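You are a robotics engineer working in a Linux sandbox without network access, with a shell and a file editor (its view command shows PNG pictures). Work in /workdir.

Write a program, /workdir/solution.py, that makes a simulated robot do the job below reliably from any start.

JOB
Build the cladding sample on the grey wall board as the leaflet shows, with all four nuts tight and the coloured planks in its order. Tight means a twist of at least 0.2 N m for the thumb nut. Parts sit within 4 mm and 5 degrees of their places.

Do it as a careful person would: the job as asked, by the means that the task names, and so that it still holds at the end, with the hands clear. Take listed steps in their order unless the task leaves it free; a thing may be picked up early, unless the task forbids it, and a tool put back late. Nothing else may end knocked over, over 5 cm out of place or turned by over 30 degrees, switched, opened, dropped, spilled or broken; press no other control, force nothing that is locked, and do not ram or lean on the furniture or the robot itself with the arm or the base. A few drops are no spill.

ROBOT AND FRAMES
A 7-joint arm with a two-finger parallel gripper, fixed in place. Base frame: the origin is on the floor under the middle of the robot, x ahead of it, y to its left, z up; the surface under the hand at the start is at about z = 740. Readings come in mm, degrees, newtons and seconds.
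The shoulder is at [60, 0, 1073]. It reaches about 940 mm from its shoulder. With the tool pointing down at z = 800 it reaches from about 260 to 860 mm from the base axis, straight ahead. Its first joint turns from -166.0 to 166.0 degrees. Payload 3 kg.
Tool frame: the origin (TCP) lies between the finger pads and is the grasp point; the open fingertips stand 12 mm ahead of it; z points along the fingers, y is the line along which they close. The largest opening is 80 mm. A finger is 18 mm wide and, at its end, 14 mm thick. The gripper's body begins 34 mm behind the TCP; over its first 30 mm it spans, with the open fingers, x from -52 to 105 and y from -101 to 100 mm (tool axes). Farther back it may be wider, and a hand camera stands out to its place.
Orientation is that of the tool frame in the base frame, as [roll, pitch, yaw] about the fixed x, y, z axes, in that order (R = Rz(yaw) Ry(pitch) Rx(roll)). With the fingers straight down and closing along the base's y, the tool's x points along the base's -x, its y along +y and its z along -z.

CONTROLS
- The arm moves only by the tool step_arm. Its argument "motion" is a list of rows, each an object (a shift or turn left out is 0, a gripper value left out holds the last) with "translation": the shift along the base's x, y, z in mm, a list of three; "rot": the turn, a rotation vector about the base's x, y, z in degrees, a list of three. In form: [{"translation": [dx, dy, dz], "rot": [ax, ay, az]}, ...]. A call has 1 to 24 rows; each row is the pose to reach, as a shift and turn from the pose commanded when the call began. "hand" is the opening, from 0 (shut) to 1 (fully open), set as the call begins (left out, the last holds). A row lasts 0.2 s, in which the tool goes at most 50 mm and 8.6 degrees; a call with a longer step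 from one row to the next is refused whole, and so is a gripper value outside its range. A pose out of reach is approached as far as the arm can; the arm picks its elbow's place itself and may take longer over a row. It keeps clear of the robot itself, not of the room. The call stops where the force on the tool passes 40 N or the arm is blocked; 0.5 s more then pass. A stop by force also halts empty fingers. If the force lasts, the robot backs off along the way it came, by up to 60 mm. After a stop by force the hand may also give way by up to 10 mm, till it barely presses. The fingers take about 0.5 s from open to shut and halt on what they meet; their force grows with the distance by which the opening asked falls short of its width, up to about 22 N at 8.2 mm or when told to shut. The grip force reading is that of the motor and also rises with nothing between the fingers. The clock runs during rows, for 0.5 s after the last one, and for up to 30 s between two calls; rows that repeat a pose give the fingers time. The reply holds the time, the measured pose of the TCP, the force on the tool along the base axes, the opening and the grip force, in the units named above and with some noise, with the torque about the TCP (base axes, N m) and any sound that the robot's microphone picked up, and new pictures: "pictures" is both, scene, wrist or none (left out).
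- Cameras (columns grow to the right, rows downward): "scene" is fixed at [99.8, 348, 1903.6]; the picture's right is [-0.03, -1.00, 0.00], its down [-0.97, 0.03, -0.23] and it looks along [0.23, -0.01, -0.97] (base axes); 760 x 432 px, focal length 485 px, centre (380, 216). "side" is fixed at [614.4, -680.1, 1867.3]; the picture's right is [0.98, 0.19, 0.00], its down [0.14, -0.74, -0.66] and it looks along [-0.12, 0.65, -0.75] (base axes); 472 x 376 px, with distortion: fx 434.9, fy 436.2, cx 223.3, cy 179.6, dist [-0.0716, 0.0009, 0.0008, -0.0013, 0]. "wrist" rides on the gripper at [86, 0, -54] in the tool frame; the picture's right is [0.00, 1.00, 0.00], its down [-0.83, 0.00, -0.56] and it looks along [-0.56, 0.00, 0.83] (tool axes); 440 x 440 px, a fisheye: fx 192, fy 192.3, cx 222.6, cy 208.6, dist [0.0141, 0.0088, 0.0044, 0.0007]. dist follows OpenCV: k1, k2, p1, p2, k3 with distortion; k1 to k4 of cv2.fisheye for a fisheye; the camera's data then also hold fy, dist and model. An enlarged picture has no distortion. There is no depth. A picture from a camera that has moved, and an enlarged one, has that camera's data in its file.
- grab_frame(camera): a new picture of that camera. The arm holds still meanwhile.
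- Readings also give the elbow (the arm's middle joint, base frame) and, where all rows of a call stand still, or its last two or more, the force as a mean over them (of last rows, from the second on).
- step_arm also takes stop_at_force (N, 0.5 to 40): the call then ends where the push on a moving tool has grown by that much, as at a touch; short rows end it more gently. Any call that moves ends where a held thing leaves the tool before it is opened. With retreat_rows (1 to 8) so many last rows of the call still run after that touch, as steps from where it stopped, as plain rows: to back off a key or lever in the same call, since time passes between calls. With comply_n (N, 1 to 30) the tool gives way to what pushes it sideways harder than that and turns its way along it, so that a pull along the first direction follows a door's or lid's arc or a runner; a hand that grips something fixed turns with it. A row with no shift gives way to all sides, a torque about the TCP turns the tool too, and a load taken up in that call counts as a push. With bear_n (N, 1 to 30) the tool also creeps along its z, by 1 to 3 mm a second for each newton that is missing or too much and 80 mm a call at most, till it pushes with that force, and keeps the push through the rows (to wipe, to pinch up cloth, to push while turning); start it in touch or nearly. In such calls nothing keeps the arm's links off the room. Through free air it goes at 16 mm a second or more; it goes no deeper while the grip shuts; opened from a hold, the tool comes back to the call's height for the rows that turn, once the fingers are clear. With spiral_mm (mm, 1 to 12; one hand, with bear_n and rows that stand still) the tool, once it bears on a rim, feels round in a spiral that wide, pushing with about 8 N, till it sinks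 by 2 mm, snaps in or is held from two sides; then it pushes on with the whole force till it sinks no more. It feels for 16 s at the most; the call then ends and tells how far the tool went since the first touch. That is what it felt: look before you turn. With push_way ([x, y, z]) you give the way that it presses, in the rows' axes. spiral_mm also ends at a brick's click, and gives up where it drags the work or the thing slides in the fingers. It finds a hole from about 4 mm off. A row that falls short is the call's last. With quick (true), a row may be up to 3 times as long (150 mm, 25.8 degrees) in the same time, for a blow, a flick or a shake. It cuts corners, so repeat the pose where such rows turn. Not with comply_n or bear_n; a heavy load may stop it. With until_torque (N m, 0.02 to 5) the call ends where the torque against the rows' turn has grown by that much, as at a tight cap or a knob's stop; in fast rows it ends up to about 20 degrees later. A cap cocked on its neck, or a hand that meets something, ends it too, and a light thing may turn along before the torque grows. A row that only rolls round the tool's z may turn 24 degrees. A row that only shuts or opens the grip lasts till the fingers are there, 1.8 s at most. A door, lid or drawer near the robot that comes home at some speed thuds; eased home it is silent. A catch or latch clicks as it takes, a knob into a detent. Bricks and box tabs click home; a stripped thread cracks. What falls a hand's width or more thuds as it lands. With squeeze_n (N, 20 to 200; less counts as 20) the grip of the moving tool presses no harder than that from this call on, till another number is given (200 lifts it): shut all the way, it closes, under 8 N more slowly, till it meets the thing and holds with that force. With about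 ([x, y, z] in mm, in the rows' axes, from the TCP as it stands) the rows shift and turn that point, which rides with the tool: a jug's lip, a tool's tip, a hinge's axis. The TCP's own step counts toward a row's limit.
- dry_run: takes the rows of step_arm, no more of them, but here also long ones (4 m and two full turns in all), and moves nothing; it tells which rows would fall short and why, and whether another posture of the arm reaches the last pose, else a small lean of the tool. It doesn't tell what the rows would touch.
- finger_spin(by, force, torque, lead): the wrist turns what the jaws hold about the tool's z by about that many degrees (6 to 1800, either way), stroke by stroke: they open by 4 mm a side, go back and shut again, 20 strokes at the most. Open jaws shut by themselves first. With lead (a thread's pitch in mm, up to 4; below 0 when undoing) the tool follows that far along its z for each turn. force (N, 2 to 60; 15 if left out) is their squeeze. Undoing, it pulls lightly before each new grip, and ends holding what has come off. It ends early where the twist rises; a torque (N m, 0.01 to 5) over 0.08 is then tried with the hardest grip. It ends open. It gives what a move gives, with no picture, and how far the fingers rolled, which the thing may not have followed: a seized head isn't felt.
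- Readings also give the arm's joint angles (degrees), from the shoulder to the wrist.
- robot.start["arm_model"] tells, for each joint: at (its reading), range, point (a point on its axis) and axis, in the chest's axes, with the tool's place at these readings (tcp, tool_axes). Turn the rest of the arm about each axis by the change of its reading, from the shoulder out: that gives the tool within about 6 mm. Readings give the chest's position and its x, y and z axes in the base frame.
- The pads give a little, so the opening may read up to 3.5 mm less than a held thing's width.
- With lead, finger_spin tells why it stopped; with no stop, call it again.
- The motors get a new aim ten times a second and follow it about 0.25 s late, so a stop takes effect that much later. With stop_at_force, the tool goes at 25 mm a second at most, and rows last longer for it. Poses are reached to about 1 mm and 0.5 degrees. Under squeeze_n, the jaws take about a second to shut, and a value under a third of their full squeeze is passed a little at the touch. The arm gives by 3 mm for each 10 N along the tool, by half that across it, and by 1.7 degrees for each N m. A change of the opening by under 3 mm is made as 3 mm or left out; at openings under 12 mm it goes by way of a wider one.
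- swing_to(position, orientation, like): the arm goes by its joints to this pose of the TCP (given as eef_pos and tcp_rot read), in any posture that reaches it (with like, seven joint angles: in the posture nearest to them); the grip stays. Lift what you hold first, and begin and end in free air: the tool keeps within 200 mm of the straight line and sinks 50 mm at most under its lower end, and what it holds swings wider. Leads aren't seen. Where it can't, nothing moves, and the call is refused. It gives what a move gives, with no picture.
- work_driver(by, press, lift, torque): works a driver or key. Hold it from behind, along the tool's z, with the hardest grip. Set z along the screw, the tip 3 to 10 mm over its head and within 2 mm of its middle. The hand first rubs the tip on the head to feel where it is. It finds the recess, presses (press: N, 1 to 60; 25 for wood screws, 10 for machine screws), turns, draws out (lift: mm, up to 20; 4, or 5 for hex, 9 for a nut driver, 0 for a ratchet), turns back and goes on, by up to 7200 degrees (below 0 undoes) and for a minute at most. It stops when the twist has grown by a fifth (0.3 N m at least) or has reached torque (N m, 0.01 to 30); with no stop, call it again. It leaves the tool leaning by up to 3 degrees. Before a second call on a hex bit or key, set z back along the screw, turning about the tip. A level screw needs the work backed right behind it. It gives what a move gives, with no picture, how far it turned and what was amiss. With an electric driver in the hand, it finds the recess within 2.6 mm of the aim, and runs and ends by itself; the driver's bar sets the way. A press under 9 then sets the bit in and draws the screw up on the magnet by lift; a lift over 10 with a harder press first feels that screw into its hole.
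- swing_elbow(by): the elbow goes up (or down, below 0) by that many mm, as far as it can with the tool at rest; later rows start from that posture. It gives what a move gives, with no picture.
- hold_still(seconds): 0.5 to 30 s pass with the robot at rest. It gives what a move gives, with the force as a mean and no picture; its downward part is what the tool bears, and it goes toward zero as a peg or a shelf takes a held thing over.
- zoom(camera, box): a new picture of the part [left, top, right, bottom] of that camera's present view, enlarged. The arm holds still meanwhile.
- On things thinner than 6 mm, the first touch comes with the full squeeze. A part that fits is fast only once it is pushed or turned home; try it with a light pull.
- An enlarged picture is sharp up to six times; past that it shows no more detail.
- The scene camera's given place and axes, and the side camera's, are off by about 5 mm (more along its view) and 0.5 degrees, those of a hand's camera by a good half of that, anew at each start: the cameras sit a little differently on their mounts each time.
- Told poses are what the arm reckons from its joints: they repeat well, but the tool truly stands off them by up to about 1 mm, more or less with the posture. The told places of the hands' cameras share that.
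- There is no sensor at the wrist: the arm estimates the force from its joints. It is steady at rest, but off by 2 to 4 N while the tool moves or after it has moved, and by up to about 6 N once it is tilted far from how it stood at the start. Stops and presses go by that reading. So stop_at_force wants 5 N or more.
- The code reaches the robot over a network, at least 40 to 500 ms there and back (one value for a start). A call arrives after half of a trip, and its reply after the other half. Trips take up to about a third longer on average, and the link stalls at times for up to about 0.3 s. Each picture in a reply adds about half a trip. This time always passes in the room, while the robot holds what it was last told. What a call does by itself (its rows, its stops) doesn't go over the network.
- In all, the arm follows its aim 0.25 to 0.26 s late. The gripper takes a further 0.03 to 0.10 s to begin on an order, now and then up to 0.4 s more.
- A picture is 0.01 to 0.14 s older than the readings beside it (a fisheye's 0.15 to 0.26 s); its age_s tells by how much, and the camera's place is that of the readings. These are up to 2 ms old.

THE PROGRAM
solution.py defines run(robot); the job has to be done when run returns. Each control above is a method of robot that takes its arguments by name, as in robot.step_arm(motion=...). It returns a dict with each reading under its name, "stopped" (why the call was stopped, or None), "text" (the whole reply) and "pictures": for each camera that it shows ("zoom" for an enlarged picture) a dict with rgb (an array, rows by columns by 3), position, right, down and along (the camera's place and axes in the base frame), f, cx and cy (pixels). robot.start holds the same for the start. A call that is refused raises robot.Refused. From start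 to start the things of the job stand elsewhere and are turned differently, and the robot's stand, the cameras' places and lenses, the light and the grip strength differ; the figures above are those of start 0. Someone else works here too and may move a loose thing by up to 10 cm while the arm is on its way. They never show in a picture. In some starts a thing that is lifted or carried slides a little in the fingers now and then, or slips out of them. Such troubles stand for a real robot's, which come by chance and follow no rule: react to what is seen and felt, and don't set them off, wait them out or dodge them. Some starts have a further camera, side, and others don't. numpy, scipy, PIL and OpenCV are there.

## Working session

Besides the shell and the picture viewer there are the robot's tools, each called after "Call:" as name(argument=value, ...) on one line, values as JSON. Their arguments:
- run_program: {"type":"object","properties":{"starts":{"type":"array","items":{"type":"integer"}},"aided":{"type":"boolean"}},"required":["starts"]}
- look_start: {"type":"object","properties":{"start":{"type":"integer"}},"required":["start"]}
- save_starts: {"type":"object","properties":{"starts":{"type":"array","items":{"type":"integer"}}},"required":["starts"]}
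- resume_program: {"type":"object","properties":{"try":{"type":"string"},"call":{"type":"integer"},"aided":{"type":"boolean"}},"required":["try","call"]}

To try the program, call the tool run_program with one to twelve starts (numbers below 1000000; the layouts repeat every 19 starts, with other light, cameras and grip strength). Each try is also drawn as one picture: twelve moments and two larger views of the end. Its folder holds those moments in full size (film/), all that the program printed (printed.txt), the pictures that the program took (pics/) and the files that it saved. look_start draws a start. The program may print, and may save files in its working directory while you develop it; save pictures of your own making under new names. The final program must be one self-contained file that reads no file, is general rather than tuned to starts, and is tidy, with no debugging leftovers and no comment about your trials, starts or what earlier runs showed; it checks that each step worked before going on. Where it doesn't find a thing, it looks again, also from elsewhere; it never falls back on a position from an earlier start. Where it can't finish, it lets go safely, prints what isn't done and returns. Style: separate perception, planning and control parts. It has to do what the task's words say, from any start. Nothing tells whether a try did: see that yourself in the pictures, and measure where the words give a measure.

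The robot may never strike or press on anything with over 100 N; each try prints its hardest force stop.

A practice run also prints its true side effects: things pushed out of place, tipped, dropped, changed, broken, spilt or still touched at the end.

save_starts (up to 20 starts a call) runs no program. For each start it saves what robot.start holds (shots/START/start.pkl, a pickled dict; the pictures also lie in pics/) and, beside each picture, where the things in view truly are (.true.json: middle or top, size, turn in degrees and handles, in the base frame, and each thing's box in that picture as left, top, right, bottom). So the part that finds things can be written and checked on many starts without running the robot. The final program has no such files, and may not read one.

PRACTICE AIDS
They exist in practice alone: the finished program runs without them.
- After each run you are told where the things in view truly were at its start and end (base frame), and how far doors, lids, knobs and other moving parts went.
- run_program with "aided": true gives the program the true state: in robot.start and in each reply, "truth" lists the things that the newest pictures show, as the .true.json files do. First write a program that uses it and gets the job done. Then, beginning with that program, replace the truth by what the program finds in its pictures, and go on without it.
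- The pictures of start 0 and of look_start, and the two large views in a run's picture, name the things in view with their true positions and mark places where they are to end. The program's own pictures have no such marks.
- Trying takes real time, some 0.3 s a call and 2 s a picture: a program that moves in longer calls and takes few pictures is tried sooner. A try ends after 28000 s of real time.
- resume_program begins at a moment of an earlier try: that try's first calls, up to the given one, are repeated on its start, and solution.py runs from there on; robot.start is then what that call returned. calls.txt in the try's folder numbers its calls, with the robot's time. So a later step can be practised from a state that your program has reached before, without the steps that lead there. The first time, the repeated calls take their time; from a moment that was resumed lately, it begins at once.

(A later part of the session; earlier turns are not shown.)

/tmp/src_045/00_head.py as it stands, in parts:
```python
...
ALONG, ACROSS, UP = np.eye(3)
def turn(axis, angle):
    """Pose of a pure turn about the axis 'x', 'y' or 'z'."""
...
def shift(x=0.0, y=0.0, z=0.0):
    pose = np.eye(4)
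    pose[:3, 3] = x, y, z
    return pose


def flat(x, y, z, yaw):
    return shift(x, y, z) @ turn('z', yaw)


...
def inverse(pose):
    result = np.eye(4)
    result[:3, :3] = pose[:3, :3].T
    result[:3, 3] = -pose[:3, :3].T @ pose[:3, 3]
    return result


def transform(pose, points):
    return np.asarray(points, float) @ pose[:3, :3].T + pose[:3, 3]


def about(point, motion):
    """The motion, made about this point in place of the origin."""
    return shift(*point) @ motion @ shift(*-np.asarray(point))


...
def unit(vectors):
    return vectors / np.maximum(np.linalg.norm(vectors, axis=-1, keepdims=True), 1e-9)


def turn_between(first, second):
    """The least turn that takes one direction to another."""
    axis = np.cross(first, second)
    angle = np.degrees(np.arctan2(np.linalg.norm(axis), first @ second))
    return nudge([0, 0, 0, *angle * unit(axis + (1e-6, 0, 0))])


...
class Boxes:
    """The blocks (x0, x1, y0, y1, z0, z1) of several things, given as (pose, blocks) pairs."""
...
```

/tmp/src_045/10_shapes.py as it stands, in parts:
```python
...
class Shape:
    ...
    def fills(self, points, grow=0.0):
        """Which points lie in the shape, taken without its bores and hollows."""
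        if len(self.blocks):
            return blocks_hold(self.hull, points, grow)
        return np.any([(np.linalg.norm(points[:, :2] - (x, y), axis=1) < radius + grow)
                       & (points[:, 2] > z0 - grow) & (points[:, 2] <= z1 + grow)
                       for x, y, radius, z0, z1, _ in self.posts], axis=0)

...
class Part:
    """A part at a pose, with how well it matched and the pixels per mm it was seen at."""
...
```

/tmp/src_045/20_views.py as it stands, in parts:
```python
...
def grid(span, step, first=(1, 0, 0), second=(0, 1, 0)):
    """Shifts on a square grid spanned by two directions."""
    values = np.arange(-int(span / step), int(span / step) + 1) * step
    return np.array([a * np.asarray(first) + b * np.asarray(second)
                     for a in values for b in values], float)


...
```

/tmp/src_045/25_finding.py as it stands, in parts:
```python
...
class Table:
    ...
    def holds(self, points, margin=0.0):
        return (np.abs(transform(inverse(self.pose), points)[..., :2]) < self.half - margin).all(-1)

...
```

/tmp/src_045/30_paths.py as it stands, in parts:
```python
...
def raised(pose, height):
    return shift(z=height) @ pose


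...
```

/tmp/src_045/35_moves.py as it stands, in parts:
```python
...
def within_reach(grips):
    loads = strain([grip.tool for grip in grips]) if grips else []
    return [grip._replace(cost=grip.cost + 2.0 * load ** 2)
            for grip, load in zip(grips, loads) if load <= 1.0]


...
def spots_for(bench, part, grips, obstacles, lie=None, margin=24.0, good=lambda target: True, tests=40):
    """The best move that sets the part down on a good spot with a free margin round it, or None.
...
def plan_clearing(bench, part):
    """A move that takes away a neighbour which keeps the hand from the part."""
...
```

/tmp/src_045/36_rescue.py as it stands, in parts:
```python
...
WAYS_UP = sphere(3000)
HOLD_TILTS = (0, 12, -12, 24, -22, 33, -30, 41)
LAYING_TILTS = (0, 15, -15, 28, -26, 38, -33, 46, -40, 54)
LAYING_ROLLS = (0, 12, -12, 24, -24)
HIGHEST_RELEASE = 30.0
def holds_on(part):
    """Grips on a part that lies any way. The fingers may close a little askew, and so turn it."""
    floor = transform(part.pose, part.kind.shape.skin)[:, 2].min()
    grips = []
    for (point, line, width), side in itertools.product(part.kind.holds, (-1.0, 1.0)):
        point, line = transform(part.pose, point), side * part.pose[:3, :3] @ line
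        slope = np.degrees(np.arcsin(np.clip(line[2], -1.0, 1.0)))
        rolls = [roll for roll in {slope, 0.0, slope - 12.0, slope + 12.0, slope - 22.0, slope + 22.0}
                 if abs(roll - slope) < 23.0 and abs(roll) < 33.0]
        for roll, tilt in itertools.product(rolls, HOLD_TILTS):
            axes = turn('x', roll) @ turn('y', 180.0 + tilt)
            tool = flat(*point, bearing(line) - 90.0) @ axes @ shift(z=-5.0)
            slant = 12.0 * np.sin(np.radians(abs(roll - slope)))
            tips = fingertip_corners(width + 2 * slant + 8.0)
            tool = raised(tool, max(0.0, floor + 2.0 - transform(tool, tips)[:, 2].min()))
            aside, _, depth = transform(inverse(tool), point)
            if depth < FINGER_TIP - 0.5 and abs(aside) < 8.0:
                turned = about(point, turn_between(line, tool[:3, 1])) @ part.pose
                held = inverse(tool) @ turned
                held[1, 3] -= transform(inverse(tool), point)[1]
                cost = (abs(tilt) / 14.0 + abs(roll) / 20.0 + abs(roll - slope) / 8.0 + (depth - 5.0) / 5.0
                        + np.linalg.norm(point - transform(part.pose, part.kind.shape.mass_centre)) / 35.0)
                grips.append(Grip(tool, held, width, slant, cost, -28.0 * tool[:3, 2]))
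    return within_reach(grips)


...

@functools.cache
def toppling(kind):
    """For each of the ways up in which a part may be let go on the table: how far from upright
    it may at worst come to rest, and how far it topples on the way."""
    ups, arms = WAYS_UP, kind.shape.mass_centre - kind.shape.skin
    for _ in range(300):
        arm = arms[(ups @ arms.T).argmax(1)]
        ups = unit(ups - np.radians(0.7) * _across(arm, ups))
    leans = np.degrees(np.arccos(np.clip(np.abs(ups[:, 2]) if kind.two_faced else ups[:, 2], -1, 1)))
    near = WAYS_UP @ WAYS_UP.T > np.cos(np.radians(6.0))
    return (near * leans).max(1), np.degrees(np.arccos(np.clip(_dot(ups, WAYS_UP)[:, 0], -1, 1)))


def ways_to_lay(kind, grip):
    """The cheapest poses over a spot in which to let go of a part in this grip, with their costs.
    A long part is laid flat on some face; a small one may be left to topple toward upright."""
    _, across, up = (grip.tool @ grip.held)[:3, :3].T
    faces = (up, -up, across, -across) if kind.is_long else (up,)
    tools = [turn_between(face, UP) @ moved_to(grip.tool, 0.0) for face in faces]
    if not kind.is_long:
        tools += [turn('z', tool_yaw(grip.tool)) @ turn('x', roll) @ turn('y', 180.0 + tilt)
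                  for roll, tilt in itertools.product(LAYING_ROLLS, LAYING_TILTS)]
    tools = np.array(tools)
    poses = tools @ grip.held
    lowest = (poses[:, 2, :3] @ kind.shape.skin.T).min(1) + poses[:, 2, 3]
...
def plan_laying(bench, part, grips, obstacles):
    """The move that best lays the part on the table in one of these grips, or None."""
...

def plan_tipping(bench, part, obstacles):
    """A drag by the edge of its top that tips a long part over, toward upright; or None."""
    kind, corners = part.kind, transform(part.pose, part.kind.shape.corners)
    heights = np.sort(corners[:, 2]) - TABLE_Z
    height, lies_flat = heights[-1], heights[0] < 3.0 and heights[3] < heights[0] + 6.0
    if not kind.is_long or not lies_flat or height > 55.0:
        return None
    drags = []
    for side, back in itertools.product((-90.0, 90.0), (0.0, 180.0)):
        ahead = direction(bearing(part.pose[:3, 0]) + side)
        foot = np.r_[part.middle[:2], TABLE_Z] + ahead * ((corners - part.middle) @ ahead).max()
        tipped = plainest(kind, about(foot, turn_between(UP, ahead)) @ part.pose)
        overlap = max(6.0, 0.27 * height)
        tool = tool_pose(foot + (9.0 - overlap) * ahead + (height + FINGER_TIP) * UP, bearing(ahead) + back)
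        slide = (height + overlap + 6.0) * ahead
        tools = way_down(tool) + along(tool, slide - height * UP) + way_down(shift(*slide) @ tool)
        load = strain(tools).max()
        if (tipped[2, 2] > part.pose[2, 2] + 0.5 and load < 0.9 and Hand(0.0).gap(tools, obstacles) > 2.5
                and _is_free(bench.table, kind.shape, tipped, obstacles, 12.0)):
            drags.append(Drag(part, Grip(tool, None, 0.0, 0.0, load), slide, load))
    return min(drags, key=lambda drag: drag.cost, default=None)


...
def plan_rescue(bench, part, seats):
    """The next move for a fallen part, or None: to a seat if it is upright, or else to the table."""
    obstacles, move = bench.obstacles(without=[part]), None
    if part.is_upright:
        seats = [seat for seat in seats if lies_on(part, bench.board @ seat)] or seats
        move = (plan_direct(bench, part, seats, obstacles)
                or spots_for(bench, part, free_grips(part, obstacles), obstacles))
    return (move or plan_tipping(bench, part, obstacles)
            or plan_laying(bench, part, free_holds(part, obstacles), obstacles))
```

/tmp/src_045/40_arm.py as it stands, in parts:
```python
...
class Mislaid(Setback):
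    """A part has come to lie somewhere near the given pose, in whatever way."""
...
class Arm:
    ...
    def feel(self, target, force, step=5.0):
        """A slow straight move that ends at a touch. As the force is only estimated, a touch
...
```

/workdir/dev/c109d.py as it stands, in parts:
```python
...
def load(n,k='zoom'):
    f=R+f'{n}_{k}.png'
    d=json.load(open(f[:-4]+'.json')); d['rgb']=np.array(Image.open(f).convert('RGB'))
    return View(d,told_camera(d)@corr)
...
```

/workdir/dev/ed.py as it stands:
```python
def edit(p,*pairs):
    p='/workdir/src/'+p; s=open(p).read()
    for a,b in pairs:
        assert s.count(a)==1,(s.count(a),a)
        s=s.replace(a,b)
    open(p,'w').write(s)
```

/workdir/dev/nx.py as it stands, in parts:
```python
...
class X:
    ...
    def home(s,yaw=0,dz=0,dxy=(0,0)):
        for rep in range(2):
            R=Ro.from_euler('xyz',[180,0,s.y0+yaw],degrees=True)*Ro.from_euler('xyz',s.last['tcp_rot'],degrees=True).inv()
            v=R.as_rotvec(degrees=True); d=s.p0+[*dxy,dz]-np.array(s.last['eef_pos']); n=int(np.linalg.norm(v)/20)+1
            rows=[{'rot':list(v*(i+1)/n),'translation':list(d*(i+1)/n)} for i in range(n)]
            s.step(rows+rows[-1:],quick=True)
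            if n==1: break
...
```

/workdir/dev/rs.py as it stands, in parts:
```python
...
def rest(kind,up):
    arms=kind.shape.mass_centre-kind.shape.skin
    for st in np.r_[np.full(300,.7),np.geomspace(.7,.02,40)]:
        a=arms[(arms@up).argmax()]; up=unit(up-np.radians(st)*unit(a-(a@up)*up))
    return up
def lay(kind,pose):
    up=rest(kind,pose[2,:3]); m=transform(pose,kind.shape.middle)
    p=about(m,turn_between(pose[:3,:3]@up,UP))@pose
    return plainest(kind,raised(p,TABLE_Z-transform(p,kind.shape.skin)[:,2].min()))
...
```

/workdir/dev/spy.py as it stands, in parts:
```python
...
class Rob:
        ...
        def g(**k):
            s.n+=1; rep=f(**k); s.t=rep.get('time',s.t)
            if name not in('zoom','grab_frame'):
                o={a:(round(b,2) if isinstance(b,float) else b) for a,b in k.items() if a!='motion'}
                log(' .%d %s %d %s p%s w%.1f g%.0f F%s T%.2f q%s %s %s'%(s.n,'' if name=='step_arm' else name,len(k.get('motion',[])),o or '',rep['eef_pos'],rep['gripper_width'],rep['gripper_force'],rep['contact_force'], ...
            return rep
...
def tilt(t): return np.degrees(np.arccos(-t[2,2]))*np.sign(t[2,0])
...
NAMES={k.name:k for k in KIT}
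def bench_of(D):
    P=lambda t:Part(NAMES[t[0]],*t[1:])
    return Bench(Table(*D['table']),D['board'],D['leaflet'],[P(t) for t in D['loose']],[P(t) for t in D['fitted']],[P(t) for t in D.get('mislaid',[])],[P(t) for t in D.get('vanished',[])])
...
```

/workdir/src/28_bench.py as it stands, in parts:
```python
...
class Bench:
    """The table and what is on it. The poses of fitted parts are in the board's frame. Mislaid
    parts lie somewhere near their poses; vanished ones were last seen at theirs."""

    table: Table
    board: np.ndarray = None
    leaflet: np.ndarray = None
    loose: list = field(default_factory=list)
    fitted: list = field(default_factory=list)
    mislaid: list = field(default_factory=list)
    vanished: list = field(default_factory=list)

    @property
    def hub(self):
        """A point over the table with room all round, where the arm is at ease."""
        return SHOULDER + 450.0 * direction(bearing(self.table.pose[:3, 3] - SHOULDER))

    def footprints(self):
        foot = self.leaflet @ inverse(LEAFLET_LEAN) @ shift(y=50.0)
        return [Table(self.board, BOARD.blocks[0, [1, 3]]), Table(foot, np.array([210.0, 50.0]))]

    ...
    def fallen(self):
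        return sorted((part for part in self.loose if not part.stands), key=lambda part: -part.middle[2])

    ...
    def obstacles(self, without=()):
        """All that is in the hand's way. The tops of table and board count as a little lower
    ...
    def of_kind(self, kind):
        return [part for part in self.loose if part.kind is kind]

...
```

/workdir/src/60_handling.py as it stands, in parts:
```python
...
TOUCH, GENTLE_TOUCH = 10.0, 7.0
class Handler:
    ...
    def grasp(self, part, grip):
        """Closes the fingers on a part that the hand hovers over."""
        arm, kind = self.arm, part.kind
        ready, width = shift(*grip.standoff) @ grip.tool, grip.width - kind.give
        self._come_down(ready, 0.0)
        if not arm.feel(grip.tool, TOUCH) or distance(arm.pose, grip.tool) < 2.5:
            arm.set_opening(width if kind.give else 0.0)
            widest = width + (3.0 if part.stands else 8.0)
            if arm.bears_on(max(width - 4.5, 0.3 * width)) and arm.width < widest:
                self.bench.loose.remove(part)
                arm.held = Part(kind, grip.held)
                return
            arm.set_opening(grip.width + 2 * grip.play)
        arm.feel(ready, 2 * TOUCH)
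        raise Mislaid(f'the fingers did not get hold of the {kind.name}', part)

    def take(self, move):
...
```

```bash
cd /workdir; grep -E "^ \.(35[6-9]|36[0-5]|45[2-8]) " runs/046_start109/calls.log | cut -c1-200; grep -n "force of\|40 N\|passed" runs/046_start109/calls.log | cut -c1-220 | head -5; cat dev/rs.py; ls dev/*.py | grep -v solution | tr '\n' ' '; sed -n '225,300p' src/10_shapes.py
```

```text
 .356 swing_to 0 {'position': [68.4250555731066, 630.394033479199, 835.8965412461671], 'orientation': [169.72502599662806, 11.732499918184246, -122.76121851517777], 'like': [89.23430209778645, 30.5, 0
 .358  2 {'hand': 1.0} p[68.6, 630.3, 836.3] w79.8 g0 F[-1.9, -0.9, -1.0] T-0.08 q[85, 30, 4, 121, 3, 14, 27]  
 .359  11 {'stop_at_force': 10.0} p[67.9, 630.3, 790.4] w79.8 g0 F[-0.2, -0.1, 0.7] T0.10 q[86, 36, 4, 119, 2, 10, 28]  
 .360  6 {'stop_at_force': 10.0} p[67.3, 637.3, 763.8] w79.8 g0 F[-0.3, 0.2, -0.5] T0.23 q[85, 41, 4, 116, 2, 8, 28]  
 .361  3 {'hand': 0.0} p[64.6, 641.6, 777.1] w29.2 g23 F[-5.3, -0.5, 22.3] T-0.15 q[85, 39, 4, 116, 2, 9, 28]  
 .362  3 {'hand': 1.0} p[64.9, 643.2, 780.9] w80.0 g0 F[0.7, -1.9, 4.8] T-0.12 q[84, 39, 5, 116, 3, 8, 28]  
 .363  6 {'stop_at_force': 20.0} p[67.6, 630.4, 791.1] w80.0 g0 F[-0.4, -0.3, -1.1] T-0.28 q[85, 36, 5, 119, 2, 10, 28]  
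 .364  3 {'stop_at_force': 20.0} p[67.9, 630.4, 802.8] w80.0 g0 F[-0.7, -1.3, -1.3] T-0.07 q[84, 35, 5, 119, 2, 11, 28]  
 .365  4  p[67.6, 630.2, 861.1] w80.0 g0 F[1.4, -0.6, -1.1] T-0.08 q[84, 27, 5, 121, 2, 17, 28]  
 .452  2 {'hand': 1.0} p[55.9, 641.0, 834.7] w79.8 g0 F[-0.3, 0.1, -0.5] T0.00 q[80, 34, 10, 110, 6, 32, -157]  
 .453  11 {'stop_at_force': 10.0} p[56.2, 641.1, 789.1] w79.8 g0 F[-0.3, -0.5, -0.2] T0.28 q[80, 39, 9, 109, 7, 28, -158]  
 .454  6 {'stop_at_force': 10.0} p[51.5, 643.6, 762.2] w79.8 g0 F[1.3, 0.6, 1.1] T0.19 q[81, 43, 9, 107, 6, 26, -158]  
 .455  3 {'hand': 0.0} p[51.2, 647.5, 775.0] w31.7 g23 F[-1.3, 1.2, 19.0] T-0.06 q[81, 42, 9, 107, 6, 26, -157]  
 .456  3 {'hand': 1.0} p[51.7, 649.0, 780.0] w79.8 g0 F[0.9, -0.8, 8.9] T0.05 q[80, 41, 10, 107, 6, 26, -158]  
 .457  6 {'stop_at_force': 20.0} p[55.9, 640.9, 789.8] w79.8 g0 F[-1.4, 0.5, -0.5] T-0.12 q[79, 39, 10, 109, 6, 28, -157]  
 .458  3 {'stop_at_force': 20.0} p[55.5, 641.3, 802.0] w79.8 g0 F[-1.5, -0.6, -1.1] T-0.23 q[79, 38, 11, 110, 5, 29, -157]  
1130: .897  3 {'hand': 0.0} p[-12.9, 666.4, 766.0] w63.0 g0 F[-0.4, 0.2, 5.8] T0.15 q[84, 46, 12, 101, -1, 28, -149] stopped in row 1: the force on the tool passed its limit at 40 N (the  
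import spy
from lib import *
def tl(t): return 'incl%.0f roll%.0f tilt%.0f tw%.0f s%.2f'%(np.degrees(np.arccos(np.clip(-t[2,2],-1,1))),np.degrees(np.arcsin(t[2,1])),np.degrees(np.arcsin(t[2,0])),twist_of(t),strain([t])[0])
def rest(kind,up):
    arms=kind.shape.mass_centre-kind.shape.skin
    for st in np.r_[np.full(300,.7),np.geomspace(.7,.02,40)]:
        a=arms[(arms@up).argmax()]; up=unit(up-np.radians(st)*unit(a-(a@up)*up))
    return up
def lay(kind,pose):
    up=rest(kind,pose[2,:3]); m=transform(pose,kind.shape.middle)
    p=about(m,turn_between(pose[:3,:3]@up,UP))@pose
    return plainest(kind,raised(p,TABLE_Z-transform(p,kind.shape.skin)[:,2].min()))
if __name__=='__main__':
  for name,sn,Rs in (('thumb nut',235,[turn('x',180),turn('x',90)]),('bracket',130,[turn('y',90),turn('x',-148),turn('x',57)]),('rail',130,[turn('x',90),turn('x',180)]),('slab',130,[turn('x',90)]),('red plank',130,[turn('x',90),turn('x',180)]),('pad',47,[turn('y',90)])):
    import glob
    f=min(glob.glob('runs/031_start48/s*.pkl'),key=lambda f:abs(int(f[-8:-4])-sn))
    for Rr in Rs:
        b=spy.bench_of(pickle.load(open(f,'rb'))); k=spy.NAMES[name]; p=min(b.of_kind(k),key=lambda p:np.linalg.norm(p.middle-b.hub))
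        p.pose=lay(k,p.pose@about(k.shape.middle,Rr)); print(name,'up',p.pose[2,:3],'at',p.middle)
        for i in range(6):
            if p.stands: break
            t=time.process_time(); m=plan_rescue(b,p,[])
            if not m: print('   NONE'); break
            if isinstance(m,Drag):
                p.pose=lay(k,shift(*.6*m.slide)@about(p.middle,turn_between(UP,unit(m.slide)))@p.pose); print('   tip',tl(m.grip.tool),m.slide,'->',p.pose[2,:3]); continue
            p.pose=lay(k,m.target)
            print('   pick',tl(m.grip.tool),'w%d'%m.grip.width,'| lay',tl(m.target@inverse(m.grip.held)),'drop%.0f'%(transform(m.target,k.shape.skin)[:,2].min()-740),'up',m.target[2,:3],'->',p.pose[2,:3],'cpu%.1f'%(time.process_time()-t))
dev/build.py dev/c1.py dev/c109.py dev/c109b.py dev/c109c.py dev/c109d.py dev/c2.py dev/c3.py dev/cat.py dev/data.py dev/ed.py dev/ev.py dev/ex.py dev/ff.py dev/fk.py dev/layouts.py dev/lib.py dev/m.py dev/m1.py dev/m2.py dev/m3.py dev/m4.py dev/m5.py dev/mc.py dev/meas.py dev/na.py dev/nx.py dev/off.py dev/ortho0.py dev/pp.py dev/q.py dev/rs.py dev/rv.py dev/spy.py dev/sv.py dev/t1.py dev/t10.py dev/t11.py dev/t2.py dev/t3.py dev/t4.py dev/t5.py dev/t6.py dev/t7.py dev/t8.py dev/t9.py dev/tq.py dev/ub.py dev/ub2.py dev/xp.py dev/zs.py     any other way: a point, the closing line and the width. A press is a point on which the fingers
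    can bear to drag it. On a soft part they close only by its give; on others they are told to shut."""

    name: str
    shape: Shape
    paint: str
    count: int = 1
    turns: int = 2
    two_faced: bool = False
    entry: float = 0.0
    pinches: tuple = ()
    holds: tuple = ()
    presses: tuple = ()
    give: float = 0.0

    @property
    def is_long(self):
        return self.shape.radius > 70.0


def _pinches_along(offsets, height, width):
    return [((side * x, 0, height), 90, width, 2.0 * x / offsets[-1])
            for x in offsets for side in ((-1, 1) if x else (1,))]


def _holds(line, width, xs, ys, zs):
    return [(point, line, width) for point in itertools.product(xs, ys, zs)]


WALL_BOARD = Kind('wall board', BOARD, 'grey')
PADS = Kind(
    'pad', PAD, 'blue', count=4, turns=1, two_faced=True, entry=24.0,
    pinches=[((0, 0, 9), 0, 40, 0.0), ((0, -14, 9), 0, 40, 0.5), ((0, 14, 9), 0, 40, 0.5),
             ((0, 0, 9), 90, 58, 0.7), ((0, 0, 12), 0, 40, 1.5)],
    holds=_holds(ALONG, 40, [0], [0, -20, 20], [5, 9]) + _holds(ACROSS, 58, [0, -13, 13], [0], [5, 9])
    + _holds(UP, 10, [0, -13, 13], [0, -21, 21], [5]),
    presses=[*itertools.product((-7, 0, 7), (-15, 0, 15), (10,)),
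             *itertools.product((-11, 11), (-20, 20), (10,))])
BRACKETS = Kind(
    'bracket', BRACKET, 'grey', count=4, turns=1, entry=14.0,
    pinches=[((0, -19, 28), 0, 40, 0.0), ((0, -31, 37), 0, 40, 2.0)]
    + [((0, -30.5, 48), yaw, 6, 6.0) for yaw in range(0, 180, 15)],
    holds=_holds(ALONG, 40, [0], [-17.5], [6, 20, 32]) + _holds(ALONG, 40, [0], [-31], [38])
    + _holds(ALONG, 40, [0], [0, 17, 33], [2]) + _holds(ACROSS, 4, [-13, 13], [-17.5], [15, 20, 25])
    + _holds(ACROSS, 62, [-12, 0, 12], [11.5], [2]) + _holds(ACROSS, 27, [-12, 0, 12], [-29], [38])
    + _holds(UP, 4, [-12, 12], [12, 33], [2]),
    presses=list(itertools.product((-7, 0, 7), (12, 22, 32), (4,))))
NUTS = Kind(
    'thumb nut', NUT, 'brass', count=4, turns=12,
    pinches=[((0, 0, 15), yaw, 27, 0.0) for yaw in range(0, 180, 30)],
    holds=[((0, 0, 11.5), direction(yaw), 27) for yaw in range(0, 180, 15)] + [((0, 0, 8.5), UP, 17)],
    presses=[(0, 0, 17)])
SLABS = Kind(
    'slab', SLAB, 'yellow', two_faced=True, entry=34.0, give=7.0,
    pinches=_pinches_along((0, 25, 60, 100), 28, 52),
    holds=_holds(ACROSS, 52, [0, -30, 30, -85, 85], [0], [26])
    + _holds(UP, 40, [0, -30, 30, -85, 85], [-8, 8], [20]),
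    presses=list(itertools.product((-85, -25, 25, 85), (-13, 0, 13), (40,))))
RAILS = Kind(
    'rail', RAIL, 'grey', count=2, entry=9.0,
    pinches=_pinches_along((0, 33, 66, 105, 128), 17, 22),
    holds=_holds(ACROSS, 22, [0, -33, 33, -66, 66, -100, 100], [0], [10, 16])
    + _holds(UP, 24, [0, -33, 33, -66, 66, -100, 100], [-3, 3], [12]))
PLANKS = [Kind(
    f'{paint} plank', PLANK, paint, entry=14.0,
    pinches=_pinches_along((0, 20, 45, 62), 17, 48),
    holds=_holds(ACROSS, 48, [0, -25, 25, -62, 62], [0], [8, 15])
    + _holds(UP, 20, [0, -20, 20, -66, 66], [-15, 15], [10]),
    presses=list(itertools.product((-50, -25, 0, 25, 50), (-8, 0, 8), (20,))))
    for paint in ('white', 'green', 'red', 'black')]
KIT = [SLABS, *PLANKS, RAILS, BRACKETS, PADS, NUTS]


@dataclass(eq=False)
class Part:
    """A part at a pose, with how well it matched and the pixels per mm it was seen at."""
```

```bash
cd /workdir; grep -n "def blocks_hold" -A8 src/*.py | cut -d- -f3-; sed -n '/^class Shape/,/def outline/p' src/10_shapes.py; grep -n "^import\|^from" src/00_head.py; grep -n "def unit" -A4 src/00_head.py; grep -n "def turn_between" -A10 src/00_head.py; grep -n "holds_on\|free_holds\|toppling\|ways_to_lay\|plan_laying" src/*.py
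```

```text
src/10_shapes.py:133:def blocks_hold(blocks, points, grow=0.0):
    points = points[:, None, :]
    return ((points > blocks[:, 0::2] - grow) & (points < blocks[:, 1::2] + grow)).all(2).any(1)


def blocks_hide(blocks, points, eye, grow=-0.05):
    """Which of the points an eye cannot see for the blocks."""
    ray = (eye - points)[:, None, :]
    ray = np.where(np.abs(ray) < 1e-6, 1e-6, ray)
class Shape:
    """A part made of blocks (x0, x1, y0, y1, z0, z1) with rounded edges, upright posts
    (x, y, radius, z0, z1, chamfer) and bores (x, y, radius, z0, z1). The hull is the set of
    blocks that stands for it in collision checks."""

    def __init__(self, blocks=(), posts=(), bores=(), hull=None, rounding=0.0, spacing=2.0):
        self.blocks = np.array(blocks, float).reshape(-1, 6)
        self.posts, self.bores = list(posts), list(bores)
        around_posts = [(x - r, x + r, y - r, y + r, z0, z1) for x, y, r, z0, z1, _ in posts]
        pieces = np.array(list(blocks) + around_posts, float)
        self.mass_centre = np.average((pieces[:, 0::2] + pieces[:, 1::2]) / 2, axis=0,
                                      weights=np.prod(pieces[:, 1::2] - pieces[:, 0::2], axis=1))
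        self.hull = pieces if hull is None else np.array(hull, float)
        self.solids = self.blocks if len(self.blocks) else self.hull
        self.corners = np.vstack([block_corners(block) for block in self.hull])
        self.middle = (self.corners.min(0) + self.corners.max(0)) / 2
        self.radius = np.linalg.norm(self.corners - self.middle, axis=1).max()
        self.rounding, self.spacing = rounding, spacing

    def stray(self, first, second):
        """How far its farthest corner lies apart in two poses."""
        apart = transform(first, self.corners) - transform(second, self.corners)
        return float(np.linalg.norm(apart, axis=1).max())

    @cached_property
    def skin(self):
        """The points on which it can come to rest."""
        points = np.vstack([self._fixed_edges[0], *map(block_corners, self.blocks)])
        return points[ConvexHull(points).vertices]

    def fills(self, points, grow=0.0):
        """Which points lie in the shape, taken without its bores and hollows."""
        if len(self.blocks):
            return blocks_hold(self.hull, points, grow)
        return np.any([(np.linalg.norm(points[:, :2] - (x, y), axis=1) < radius + grow)
                       & (points[:, 2] > z0 - grow) & (points[:, 2] <= z1 + grow)
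                       for x, y, radius, z0, z1, _ in self.posts], axis=0)

    @cached_property
    def _fixed_edges(self):
        """Points on the creases and rims: place, tangent, and the normals of the two faces
        that meet there (zero where the edge is not rounded)."""
        rows = []
        quadrants = np.array([(-1, -1), (-1, 1), (1, -1), (1, 1)])
        for block, axis in itertools.product(self.blocks, range(3)):
            low, high = block[0::2], block[1::2]
            count = int((high[axis] - low[axis]) / self.spacing)
            along, one, other = np.roll(np.eye(3), -axis, axis=0)
            steps = low[axis] + (high[axis] - low[axis]) * (np.arange(count) + 0.5) / max(count, 1)
            for a, b in itertools.product((low, high), repeat=2):
                line = steps[:, None] * along + a * one + b * other
                filled = np.array([blocks_hold(self.blocks, line + 0.2 * (i * one + j * other))
                                   for i, j in quadrants]).T
                for point, around in zip(line, filled):
                    if around.sum() % 2:
                        i, j = -quadrants[around.argmax()] * (around.sum() == 1)
                        rows.append((point, along, i * one, j * other))
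        rims = [(x, y, r, z) for x, y, r, z0, z1 in self.bores for z in (z0, z1)]
        for x, y, r, z0, z1, chamfer in self.posts:
            rims += [(x, y, r, z0), (x, y, r - chamfer, z1)]
        for x, y, radius, z in rims:
            count = max(10, int(4 * np.pi * radius / self.spacing))
            for out in (direction(360.0 * i / count) for i in range(count)):
                rows.append(((x, y, z) + radius * out, np.cross(UP, out), 0 * UP, 0 * UP))
        rows = np.array(rows)
        _, first = np.unique(np.round(rows[:, 0], 1), axis=0, return_index=True)
        return rows[np.sort(first)].transpose(1, 0, 2)

    def outline(self, eye):
6:import contextlib
7:import copy
8:import functools
9:import itertools
10:from collections import namedtuple
11:from dataclasses import dataclass, field, replace
12:from functools import cached_property
14:import cv2
15:import numpy as np
16:from scipy import ndimage
17:from scipy.optimize import least_squares
18:from scipy.spatial import ConvexHull
19:from scipy.spatial.transform import Rotation
102:def unit(vectors):
103-    return vectors / np.maximum(np.linalg.norm(vectors, axis=-1, keepdims=True), 1e-9)
104-
105-
106-def turn_between(first, second):
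106:def turn_between(first, second):
107-    """The least turn that takes one direction to another."""
108-    axis = np.cross(first, second)
109-    angle = np.degrees(np.arctan2(np.linalg.norm(axis), first @ second))
110-    return nudge([0, 0, 0, *angle * unit(axis + (1e-6, 0, 0))])
111-
112-
113-def sphere(count):
114-    """Directions spread evenly, from straight up to straight down."""
115-    heights = 1.0 - (2.0 * np.arange(count) + 1.0) / count
116-    return np.array([np.sqrt(1.0 - z * z) * direction(137.508 * i) + z * UP
src/35_moves.py:220:    for grip in (free_grips if part.is_upright else free_holds)(part, fixed)[:8]:
src/36_rescue.py:14:def holds_on(part):
src/36_rescue.py:40:def free_holds(part, obstacles):
src/36_rescue.py:43:    for grip in holds_on(part):
src/36_rescue.py:55:def toppling(kind):
src/36_rescue.py:67:def ways_to_lay(kind, grip):
src/36_rescue.py:80:    leans, falls = (values[(poses[:, 2, :3] @ WAYS_UP.T).argmax(1)] for values in toppling(kind))
src/36_rescue.py:88:def plan_laying(bench, part, grips, obstacles):
src/36_rescue.py:91:               for cost, lie in ways_to_lay(part.kind, grip)]
src/36_rescue.py:146:            or plan_laying(bench, part, free_holds(part, obstacles), obstacles))
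src/60_handling.py:103:        move = plan_laying(self.bench, part, [grip], self.bench.obstacles())
```

```bash
cd /workdir; nproc; cat > dev/rmc.py <<'E'
import sys; sys.path.insert(0,'dev')
import spy, glob
from lib import *
import lib
from rs import lay
from multiprocessing import Pool
CASES=[('bracket','C',turn('x',-148)),('bracket','side',turn('y',90)),('bracket','side2',turn('y',-90)),('bracket','B',turn('x',57)),
 ('thumb nut','up',turn('x',180)),('thumb nut','side',turn('x',90)),('pad','side',turn('y',90)),('pad','end',turn('x',90)),
 ('rail','side',turn('x',90)),('rail','up',turn('x',180)),('slab','side',turn('x',90)),('red plank','side',turn('x',90)),('red plank','up',turn('x',180))]
def states():
    out={}
    for d in sorted(glob.glob('runs/0[34]*_start*')):
        fs=sorted(glob.glob(d+'/s0*.pkl'))
        if len(fs)>18 and int(fs[0][-8:-4])<80: out[int(d.split('start')[1])%19]=fs
    return out
S=states()
def one(a):
    ci,seed=a; name,tag,Rr=CASES[ci]; g=np.random.default_rng(seed*100+ci); k=spy.NAMES[name]
    L=sorted(S)[seed%len(S)]
    for f in S[L][::-1]:
        b=spy.bench_of(pickle.load(open(f,'rb')))
        if len([p for p in b.of_kind(k) if p.stands])>=min(k.count,2) and not b.fallen(): break
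    p=b.of_kind(k)[g.integers(len(b.of_kind(k)))]; ob=b.obstacles(without=[p]); home=p.pose[:3,3].copy()
    for _ in range(500):
        pose=lay(k,flat(*(home[:2]+g.normal(0,70,2)),760,g.uniform(0,360))@Rr)
        if Boxes([(raised(pose,4),k.shape.hull)]).gap(ob)>3 and b.table.holds(transform(pose,k.shape.corners),5).all() and np.linalg.norm((pose[:3,3]-SHOULDER)[:2])<790: break
    else: return ci,seed,'skip',0
    p.pose=pose; trail=[]; t=time.process_time()
    for i in range(7):
        if p.stands: return ci,seed,'ok%d'%i,time.process_time()-t,trail
        m=plan_rescue(b,p,[]) or plan_clearing(b,p)
        if not m: return ci,seed,'none%d'%i,time.process_time()-t,trail
        if m.part is not p:
            m.part.pose=shift(*m.slide)@m.part.pose if isinstance(m,Drag) else m.target; trail.append('clear'); continue
        if isinstance(m,Drag):
            p.pose=lay(k,shift(*.6*m.slide)@about(p.middle,turn_between(UP,unit(m.slide)))@p.pose); trail.append('tip'); continue
        if tag=='C' and m.grip.width==62 and i==0: return ci,seed,'w62',0,trail
        p.pose=lay(k,m.target); trail.append('w%d h%.0f l%.0f >%.0f'%(m.grip.width,spy.tilt(m.grip.tool),spy.tilt(m.target@inverse(m.grip.held)),np.degrees(np.arccos(np.clip(p.pose[2,2],-1,1)))))
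    return ci,seed,'loop',time.process_time()-t,trail
if __name__=='__main__':
    from collections import Counter
    cs=[int(c) for c in sys.argv[1].split(',')] if sys.argv[1]!='all' else range(len(CASES)); n=int(sys.argv[2])
    print(len(S),'layouts')
    with Pool(int(os.environ.get('NP',4))) as P: res=P.map(one,[(c,s) for c in cs for s in range(n)],1)
    for c in cs:
        r=[x for x in res if x[0]==c]; print(CASES[c][:2],sorted(Counter(x[2] for x in r).items()),'cpu max %.0f'%max(x[3] for x in r))
        if len(sys.argv)>3:
            for x in r:
                if sys.argv[3]=='v' or not x[2].startswith('ok'): print('    ',x[1:3],x[4:])
E
time OMP_NUM_THREADS=1 python3 dev/rmc.py all 24
```

```text
2
16 layouts
('bracket', 'C') [('loop', 11), ('none0', 1), ('ok1', 8), ('ok2', 3), ('w62', 1)] cpu max 4
('bracket', 'side') [('ok1', 22), ('ok2', 2)] cpu max 1
('bracket', 'side2') [('ok1', 21), ('ok2', 3)] cpu max 1
('bracket', 'B') [('ok1', 23), ('ok2', 1)] cpu max 1
('thumb nut', 'up') [('ok2', 22), ('ok3', 2)] cpu max 2
('thumb nut', 'side') [('ok1', 21), ('ok2', 3)] cpu max 1
('pad', 'side') [('ok1', 24)] cpu max 5
('pad', 'end') [('none0', 1), ('ok1', 23)] cpu max 7
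('rail', 'side') [('ok1', 8), ('ok2', 16)] cpu max 1
('rail', 'up') [('ok2', 10), ('ok3', 8), ('ok4', 6)] cpu max 2
('slab', 'side') [('ok1', 7), ('ok2', 17)] cpu max 1
('red plank', 'side') [('ok1', 9), ('ok2', 15)] cpu max 1
('red plank', 'up') [('ok2', 13), ('ok3', 8), ('ok4', 3)] cpu max 1/workdir/dev/spy.py:24: RuntimeWarning: invalid value encountered in arccos
  def tilt(t): return np.degrees(np.arccos(-t[2,2]))*np.sign(t[2,0])
/workdir/dev/spy.py:24: RuntimeWarning: invalid value encountered in arccos
  def tilt(t): return np.degrees(np.arccos(-t[2,2]))*np.sign(t[2,0])

real	2m30.236s
user	4m56.674s
sys	0m0.827s
```

```bash
cd /workdir; sed -i 's/np.arccos(-t\[2,2\]))\*np.sign/np.arccos(np.clip(-t[2,2],-1,1)))*np.sign/' dev/spy.py; python3 - <<'E'
import sys; sys.path.insert(0,'dev')
from ed import edit
edit('36_rescue.py',
('''HOLD_TILTS = (0, 12, -12, 24, -22, 33, -30, 41)
LAYING_TILTS = (0, 15, -15, 28, -26, 38, -33, 46, -40, 54)
''','''HOLD_TILTS = (0, 12, -12, 24, -22, 33, -30, 41, 49)
LAYING_TILTS = (0, 15, -15, 28, -26, 38, -33, 46, -40, 54, -46, 60)
'''),
('''def holds_on(part):
    """Grips on a part that lies any way. The fingers may close a little askew, and so turn it."""
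    floor = transform(part.pose, part.kind.shape.skin)[:, 2].min()
    grips = []
    for (point, line, width), side in itertools.product(part.kind.holds, (-1.0, 1.0)):
        point, line = transform(part.pose, point), side * part.pose[:3, :3] @ line
''','''@functools.cache
def hold_faces(kind):
    """For each hold, points on the two faces of the part that the fingers bear on."""
    faces = []
    for point, line, width in kind.holds:
        patch = point + grid(20.0, 2.0, *turn_between(UP, line)[:3, :2].T)
        sides = [patch + side * (width / 2 - 1.0) * line for side in (-1.0, 1.0)]
        faces.append([side[kind.shape.fills(side)] for side in sides])
    return faces


def is_between_pads(points):
    """Whether any of these points of the tool frame is where the shutting fingers meet it."""
    return ((np.abs(points[:, 0]) < 9.0) & (points[:, 2] < FINGER_TIP - 1.0)).any()


def holds_on(part):
    """Grips on a part that lies any way, regardless of reach and room. The fingers may close a
    little askew, and so turn it."""
    kind, grips = part.kind, []
    floor = transform(part.pose, kind.shape.skin)[:, 2].min()
    for ((point, line, width), faces), side in itertools.product(zip(kind.holds, hold_faces(kind)), (-1, 1)):
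        point, line = transform(part.pose, point), side * part.pose[:3, :3] @ line
'''),
('''            if depth < FINGER_TIP - 0.5 and abs(aside) < 8.0:
''','''            if (depth < FINGER_TIP - 0.5 and abs(aside) < 8.0
                    and all(is_between_pads(transform(inverse(tool) @ part.pose, face)) for face in faces)):
'''),
('''transform(part.pose, part.kind.shape.mass_centre)) / 35.0)
                grips.append(Grip(tool, held, width, slant, cost, -28.0 * tool[:3, 2]))
    return within_reach(grips)
''','''transform(part.pose, kind.shape.mass_centre)) / 35.0)
                grips.append(Grip(tool, held, width, slant, cost, -28.0 * tool[:3, 2]))
    return grips
'''),
('''def free_holds(part, obstacles):
    """The holds for which the part itself and its surroundings leave room, the best first."""
    grips, blocks = [], part.kind.shape.blocks
    for grip in holds_on(part):
''','''def free_holds(part, obstacles, holds=None):
    """Those of the holds (all, if left out) for which the part itself and its surroundings leave
    room, the best first."""
    grips, blocks = [], part.kind.shape.blocks
    for grip in within_reach(holds_on(part) if holds is None else holds):
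'''),
('''    """For each of the ways up in which a part may be let go on the table: how far from upright
    it may at worst come to rest, and how far it topples on the way."""
''','''    """For each of the ways up in which a part may be let go on the table: how far from upright
    it may at worst come to rest, and how far it topples on the way."""
'''),
('''def ways_to_lay(kind, grip):
''','''def final_lean(kind, pose):
    """How far from upright a part that is let go in this pose may come to rest."""
    return toppling(kind)[0][(WAYS_UP @ pose[2, :3]).argmax()]


def ways_to_lay(kind, grip):
'''),
('''def plan_tipping(bench, part, obstacles):
''','''def plan_shifting(bench, move, obstacles):
    """For a move that leaves a small part lying as it does: one that takes it to where the hand
    can lean far enough to turn it more upright, or None."""
    part, lean = move.part, final_lean(move.part.kind, move.target)
    middle = np.r_[part.middle[:2], transform(part.pose, part.kind.shape.skin)[:, 2].min()]
    lie = shift(*-middle) @ part.pose
    holds = [grip for grip in holds_on(Part(part.kind, lie))
             if any(final_lean(part.kind, way) < lean - 20.0 for _, way in ways_to_lay(part.kind, grip))]
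    holds = sorted(holds, key=lambda grip: grip.cost)[:24]

    def good(target):
        way = target @ inverse(lie)
        moved = [grip._replace(tool=way @ grip.tool, standoff=way[:3, :3] @ grip.standoff) for grip in holds]
        return len(free_holds(Part(part.kind, target), obstacles, moved)) > len(holds) / 4

    return spots_for(bench, part, [move.grip], obstacles, lie, 40.0, good, 1000)


def plan_tipping(bench, part, obstacles):
'''),
('''    obstacles, move = bench.obstacles(without=[part]), None
''','''    kind, obstacles, move = part.kind, bench.obstacles(without=[part]), None
'''),
('''    return (move or plan_tipping(bench, part, obstacles)
            or plan_laying(bench, part, free_holds(part, obstacles), obstacles))
''','''    move = move or plan_tipping(bench, part, obstacles)
    if move:
        return move
    holds = [grip._replace(cost=grip.cost + 4.0 * bench.missed_holds[kind, grip.width])
             for grip in free_holds(part, obstacles)]
    move = plan_laying(bench, part, holds, obstacles)
    if move and not kind.is_long and final_lean(kind, move.target) > max(20.0, final_lean(kind, part.pose) - 20.0):
        return plan_shifting(bench, move, obstacles) or move
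    return move
'''))
edit('28_bench.py',
('''    parts lie somewhere near their poses; vanished ones were last seen at theirs."""
''','''    parts lie somewhere near their poses; vanished ones were last seen at theirs. Holds that
    missed a fallen part are counted by its kind and their width."""
'''),
('''    vanished: list = field(default_factory=list)
''','''    vanished: list = field(default_factory=list)
    missed_holds: Counter = field(default_factory=Counter)
'''))
edit('00_head.py',('from collections import namedtuple','from collections import Counter, namedtuple'))
edit('60_handling.py',
('''        arm.feel(ready, 2 * TOUCH)
        raise Mislaid(f'the fingers did not get hold''','''        arm.feel(ready, 2 * TOUCH)
        self.bench.missed_holds[kind, grip.width] += not part.stands
        raise Mislaid(f'the fingers did not get hold'''))
E
python3 - <<'E'
import sys; sys.path.insert(0,'/workdir/dev')
from lib import *
for k in KIT: print(k.name,[tuple(len(f) for f in fs) for fs in hold_faces(k)][::3])
E
time OMP_NUM_THREADS=1 NP=2 python3 dev/rmc.py 0 24 v
```

```text
slab [(357, 357), (357, 357), (399, 399), (399, 399), (399, 399)]
white plank [(189, 189), (210, 210), (153, 153), (170, 170), (315, 315), (315, 315), (225, 225)]
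green plank [(189, 189), (210, 210), (153, 153), (170, 170), (315, 315), (315, 315), (225, 225)]
red plank [(189, 189), (210, 210), (153, 153), (170, 170), (315, 315), (315, 315), (225, 225)]
black plank [(189, 189), (210, 210), (153, 153), (170, 170), (315, 315), (315, 315), (225, 225)]
rail [(231, 231), (231, 231), (231, 231), (231, 231), (231, 231), (210, 210), (210, 210), (210, 210), (210, 210), (210, 210)]
bracket [(48, 48), (45, 45), (31, 31), (252, 252), (252, 252), (154, 14), (14, 154), (294, 294)]
pad [(105, 105), (75, 75), (95, 95), (70, 70), (399, 399), (294, 294), (294, 294)]
thumb nut [(25, 25), (25, 25), (25, 25), (25, 25), (45, 145)]
16 layouts
('bracket', 'C') [('none0', 1), ('ok1', 12), ('ok2', 11)] cpu max 3
     (0, 'ok1') (['w40 h-22 l60 >0'],)
     (1, 'ok1') (['w40 h-22 l60 >0'],)
     (2, 'ok2') (['w40 h-12 l0 >148', 'w40 h-22 l60 >0'],)
     (3, 'ok1') (['w40 h-25 l60 >0'],)
     (4, 'none0') ([],)
     (5, 'ok1') (['w40 h-22 l60 >0'],)
     (6, 'ok1') (['w40 h-22 l60 >0'],)
     (7, 'ok2') (['w40 h-0 l0 >148', 'w40 h-22 l60 >0'],)
     (8, 'ok2') (['w40 h-0 l0 >148', 'w40 h-22 l60 >0'],)
     (9, 'ok2') (['w40 h-0 l0 >148', 'w40 h-22 l60 >0'],)
     (10, 'ok2') (['w40 h-0 l0 >148', 'w40 h-22 l60 >0'],)
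     (11, 'ok2') (['w40 h-0 l0 >148', 'w40 h-22 l60 >0'],)
     (12, 'ok2') (['w40 h-0 l-0 >148', 'w40 h-22 l60 >0'],)
     (13, 'ok2') (['w40 h-0 l-0 >148', 'w40 h-22 l60 >0'],)
     (14, 'ok2') (['w40 h-0 l0 >148', 'w40 h-22 l60 >0'],)
     (15, 'ok1') (['w40 h-22 l60 >0'],)
     (16, 'ok1') (['w40 h-22 l60 >0'],)
     (17, 'ok2') (['w40 h-0 l-0 >148', 'w40 h-22 l60 >0'],)
     (18, 'ok1') (['w40 h-22 l60 >0'],)
     (19, 'ok1') (['w40 h-25 l60 >0'],)
     (20, 'ok2') (['w40 h-0 l-0 >148', 'w40 h-22 l60 >0'],)
     (21, 'ok1') (['w40 h-22 l60 >0'],)
     (22, 'ok1') (['w40 h-22 l60 >0'],)
     (23, 'ok1') (['w40 h42 l-40 >0'],)
real	0m22.187s
user	0m43.219s
sys	0m0.159s
```

```bash
cd /workdir; time OMP_NUM_THREADS=1 NP=2 python3 dev/rmc.py all 24 v > /tmp/rmc_new.txt; grep -v "^   " /tmp/rmc_new.txt; python3 - <<'E'
import re,collections
cur=None;C={}
for l in open('/tmp/rmc_new.txt'):
    if l.startswith('('): cur=l[:28]; C[cur]=collections.Counter()
    elif cur:
        for t in re.findall(r"'(w\d+ h-?\d+ l-?\d+ >\d+)'",l): C[cur][t]+=1
for k,v in C.items(): print(k,v.most_common(7))
E
```

```text
16 layouts
('bracket', 'C') [('none0', 1), ('ok1', 12), ('ok2', 11)] cpu max 3
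('bracket', 'side') [('ok1', 22), ('ok2', 2)] cpu max 4
('bracket', 'side2') [('ok1', 21), ('ok2', 3)] cpu max 2
('bracket', 'B') [('ok1', 23), ('ok2', 1)] cpu max 3
('thumb nut', 'up') [('ok2', 22), ('ok3', 2)] cpu max 3
('thumb nut', 'side') [('ok1', 21), ('ok2', 3)] cpu max 1
('pad', 'side') [('ok1', 24)] cpu max 5
('pad', 'end') [('none0', 1), ('ok1', 23)] cpu max 7
('rail', 'side') [('ok1', 8), ('ok2', 16)] cpu max 1
('rail', 'up') [('ok2', 10), ('ok3', 8), ('ok4', 6)] cpu max 2
('slab', 'side') [('ok1', 7), ('ok2', 17)] cpu max 1
('red plank', 'side') [('ok1', 9), ('ok2', 15)] cpu max 1
('red plank', 'up') [('ok2', 13), ('ok3', 8), ('ok4', 3)] cpu max 1
('bracket', 'C') [('none0',  [('w40 h-22 l60 >0', 20), ('w40 h-0 l0 >148', 6), ('w40 h-0 l-0 >148', 4), ('w40 h-25 l60 >0', 2), ('w40 h-12 l0 >148', 1), ('w40 h42 l-40 >0', 1)]
('bracket', 'side') [('ok1', [('w4 h-0 l60 >0', 16), ('w4 h-12 l60 >0', 2), ('w27 h-0 l60 >0', 1), ('w62 h12 l-33 >0', 1), ('w62 h-25 l-22 >90', 1), ('w62 h-0 l46 >0', 1), ('w62 h-12 l-12 >90', 1)]
('bracket', 'side2') [('ok1' [('w4 h-0 l60 >0', 11), ('w40 h-0 l46 >0', 3), ('w4 h-12 l60 >0', 2), ('w62 h-0 l46 >0', 2), ('w27 h-0 l-46 >0', 2), ('w4 h12 l-40 >0', 2), ('w4 h-0 l55 >57', 2)]
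('bracket', 'B') [('ok1', 23 [('w40 h-0 l46 >0', 11), ('w40 h-0 l-26 >0', 8), ('w40 h-0 l38 >0', 2), ('w4 h-11 l33 >57', 1), ('w40 h27 l-33 >0', 1), ('w40 h25 l-26 >0', 1), ('w40 h-12 l-33 >0', 1)]
('thumb nut', 'up') [('ok2', [('w27 h-12 l46 >0', 22), ('w27 h-12 l54 >90', 13), ('w27 h-22 l46 >90', 6), ('w27 h41 l-26 >90', 3), ('w27 h-12 l60 >90', 2), ('w27 h-0 l60 >0', 1), ('w27 h-19 l46 >0', 1)]
('thumb nut', 'side') [('ok1 [('w27 h-12 l46 >0', 8), ('w27 h33 l-26 >0', 7), ('w27 h-19 l46 >0', 4), ('w27 h36 l-26 >0', 2), ('w27 h-0 l60 >0', 2), ('w27 h17 l-26 >45', 1), ('w27 h-0 l-26 >0', 1)]
('pad', 'side') [('ok1', 24) [('w58 h-0 l46 >0', 16), ('w58 h-12 l46 >0', 2), ('w58 h-25 l46 >0', 1), ('w10 h-0 l28 >0', 1), ('w58 h-0 l38 >0', 1), ('w58 h-0 l54 >0', 1), ('w58 h-12 l54 >0', 1)]
('pad', 'end') [('none0', 1) [('w40 h-0 l54 >0', 7), ('w40 h-12 l46 >0', 5), ('w40 h-0 l46 >0', 3), ('w10 h-0 l-24 >0', 2), ('w40 h-0 l60 >0', 1), ('w10 h-22 l-24 >0', 1), ('w40 h-12 l38 >0', 1)]
('rail', 'side') [('ok1', 8) [('w24 h-0 l-0 >90', 7), ('w24 h-0 l0 >90', 5), ('w24 h-12 l0 >90', 2), ('w24 h-12 l-12 >90', 1), ('w24 h-12 l-0 >90', 1)]
('rail', 'up') [('ok2', 10), [('w24 h-0 l0 >90', 6), ('w22 h-0 l-0 >180', 4), ('w22 h-12 l0 >180', 3), ('w22 h-0 l0 >180', 2), ('w24 h-0 l-0 >90', 2), ('w24 h-12 l0 >90', 1), ('w22 h17 l12 >180', 1)]
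('slab', 'side') [('ok1', 7) [('w40 h-0 l-0 >90', 16), ('w40 h-0 l0 >90', 1)]
('red plank', 'side') [('ok1 [('w20 h-0 l-0 >90', 10), ('w20 h-0 l0 >90', 4), ('w20 h-12 l-0 >90', 1)]
('red plank', 'up') [('ok2', [('w20 h-0 l-0 >90', 7), ('w48 h-0 l-0 >180', 5), ('w20 h-0 l0 >90', 2)]
real	2m53.999s
user	5m43.186s
sys	0m0.725s
```

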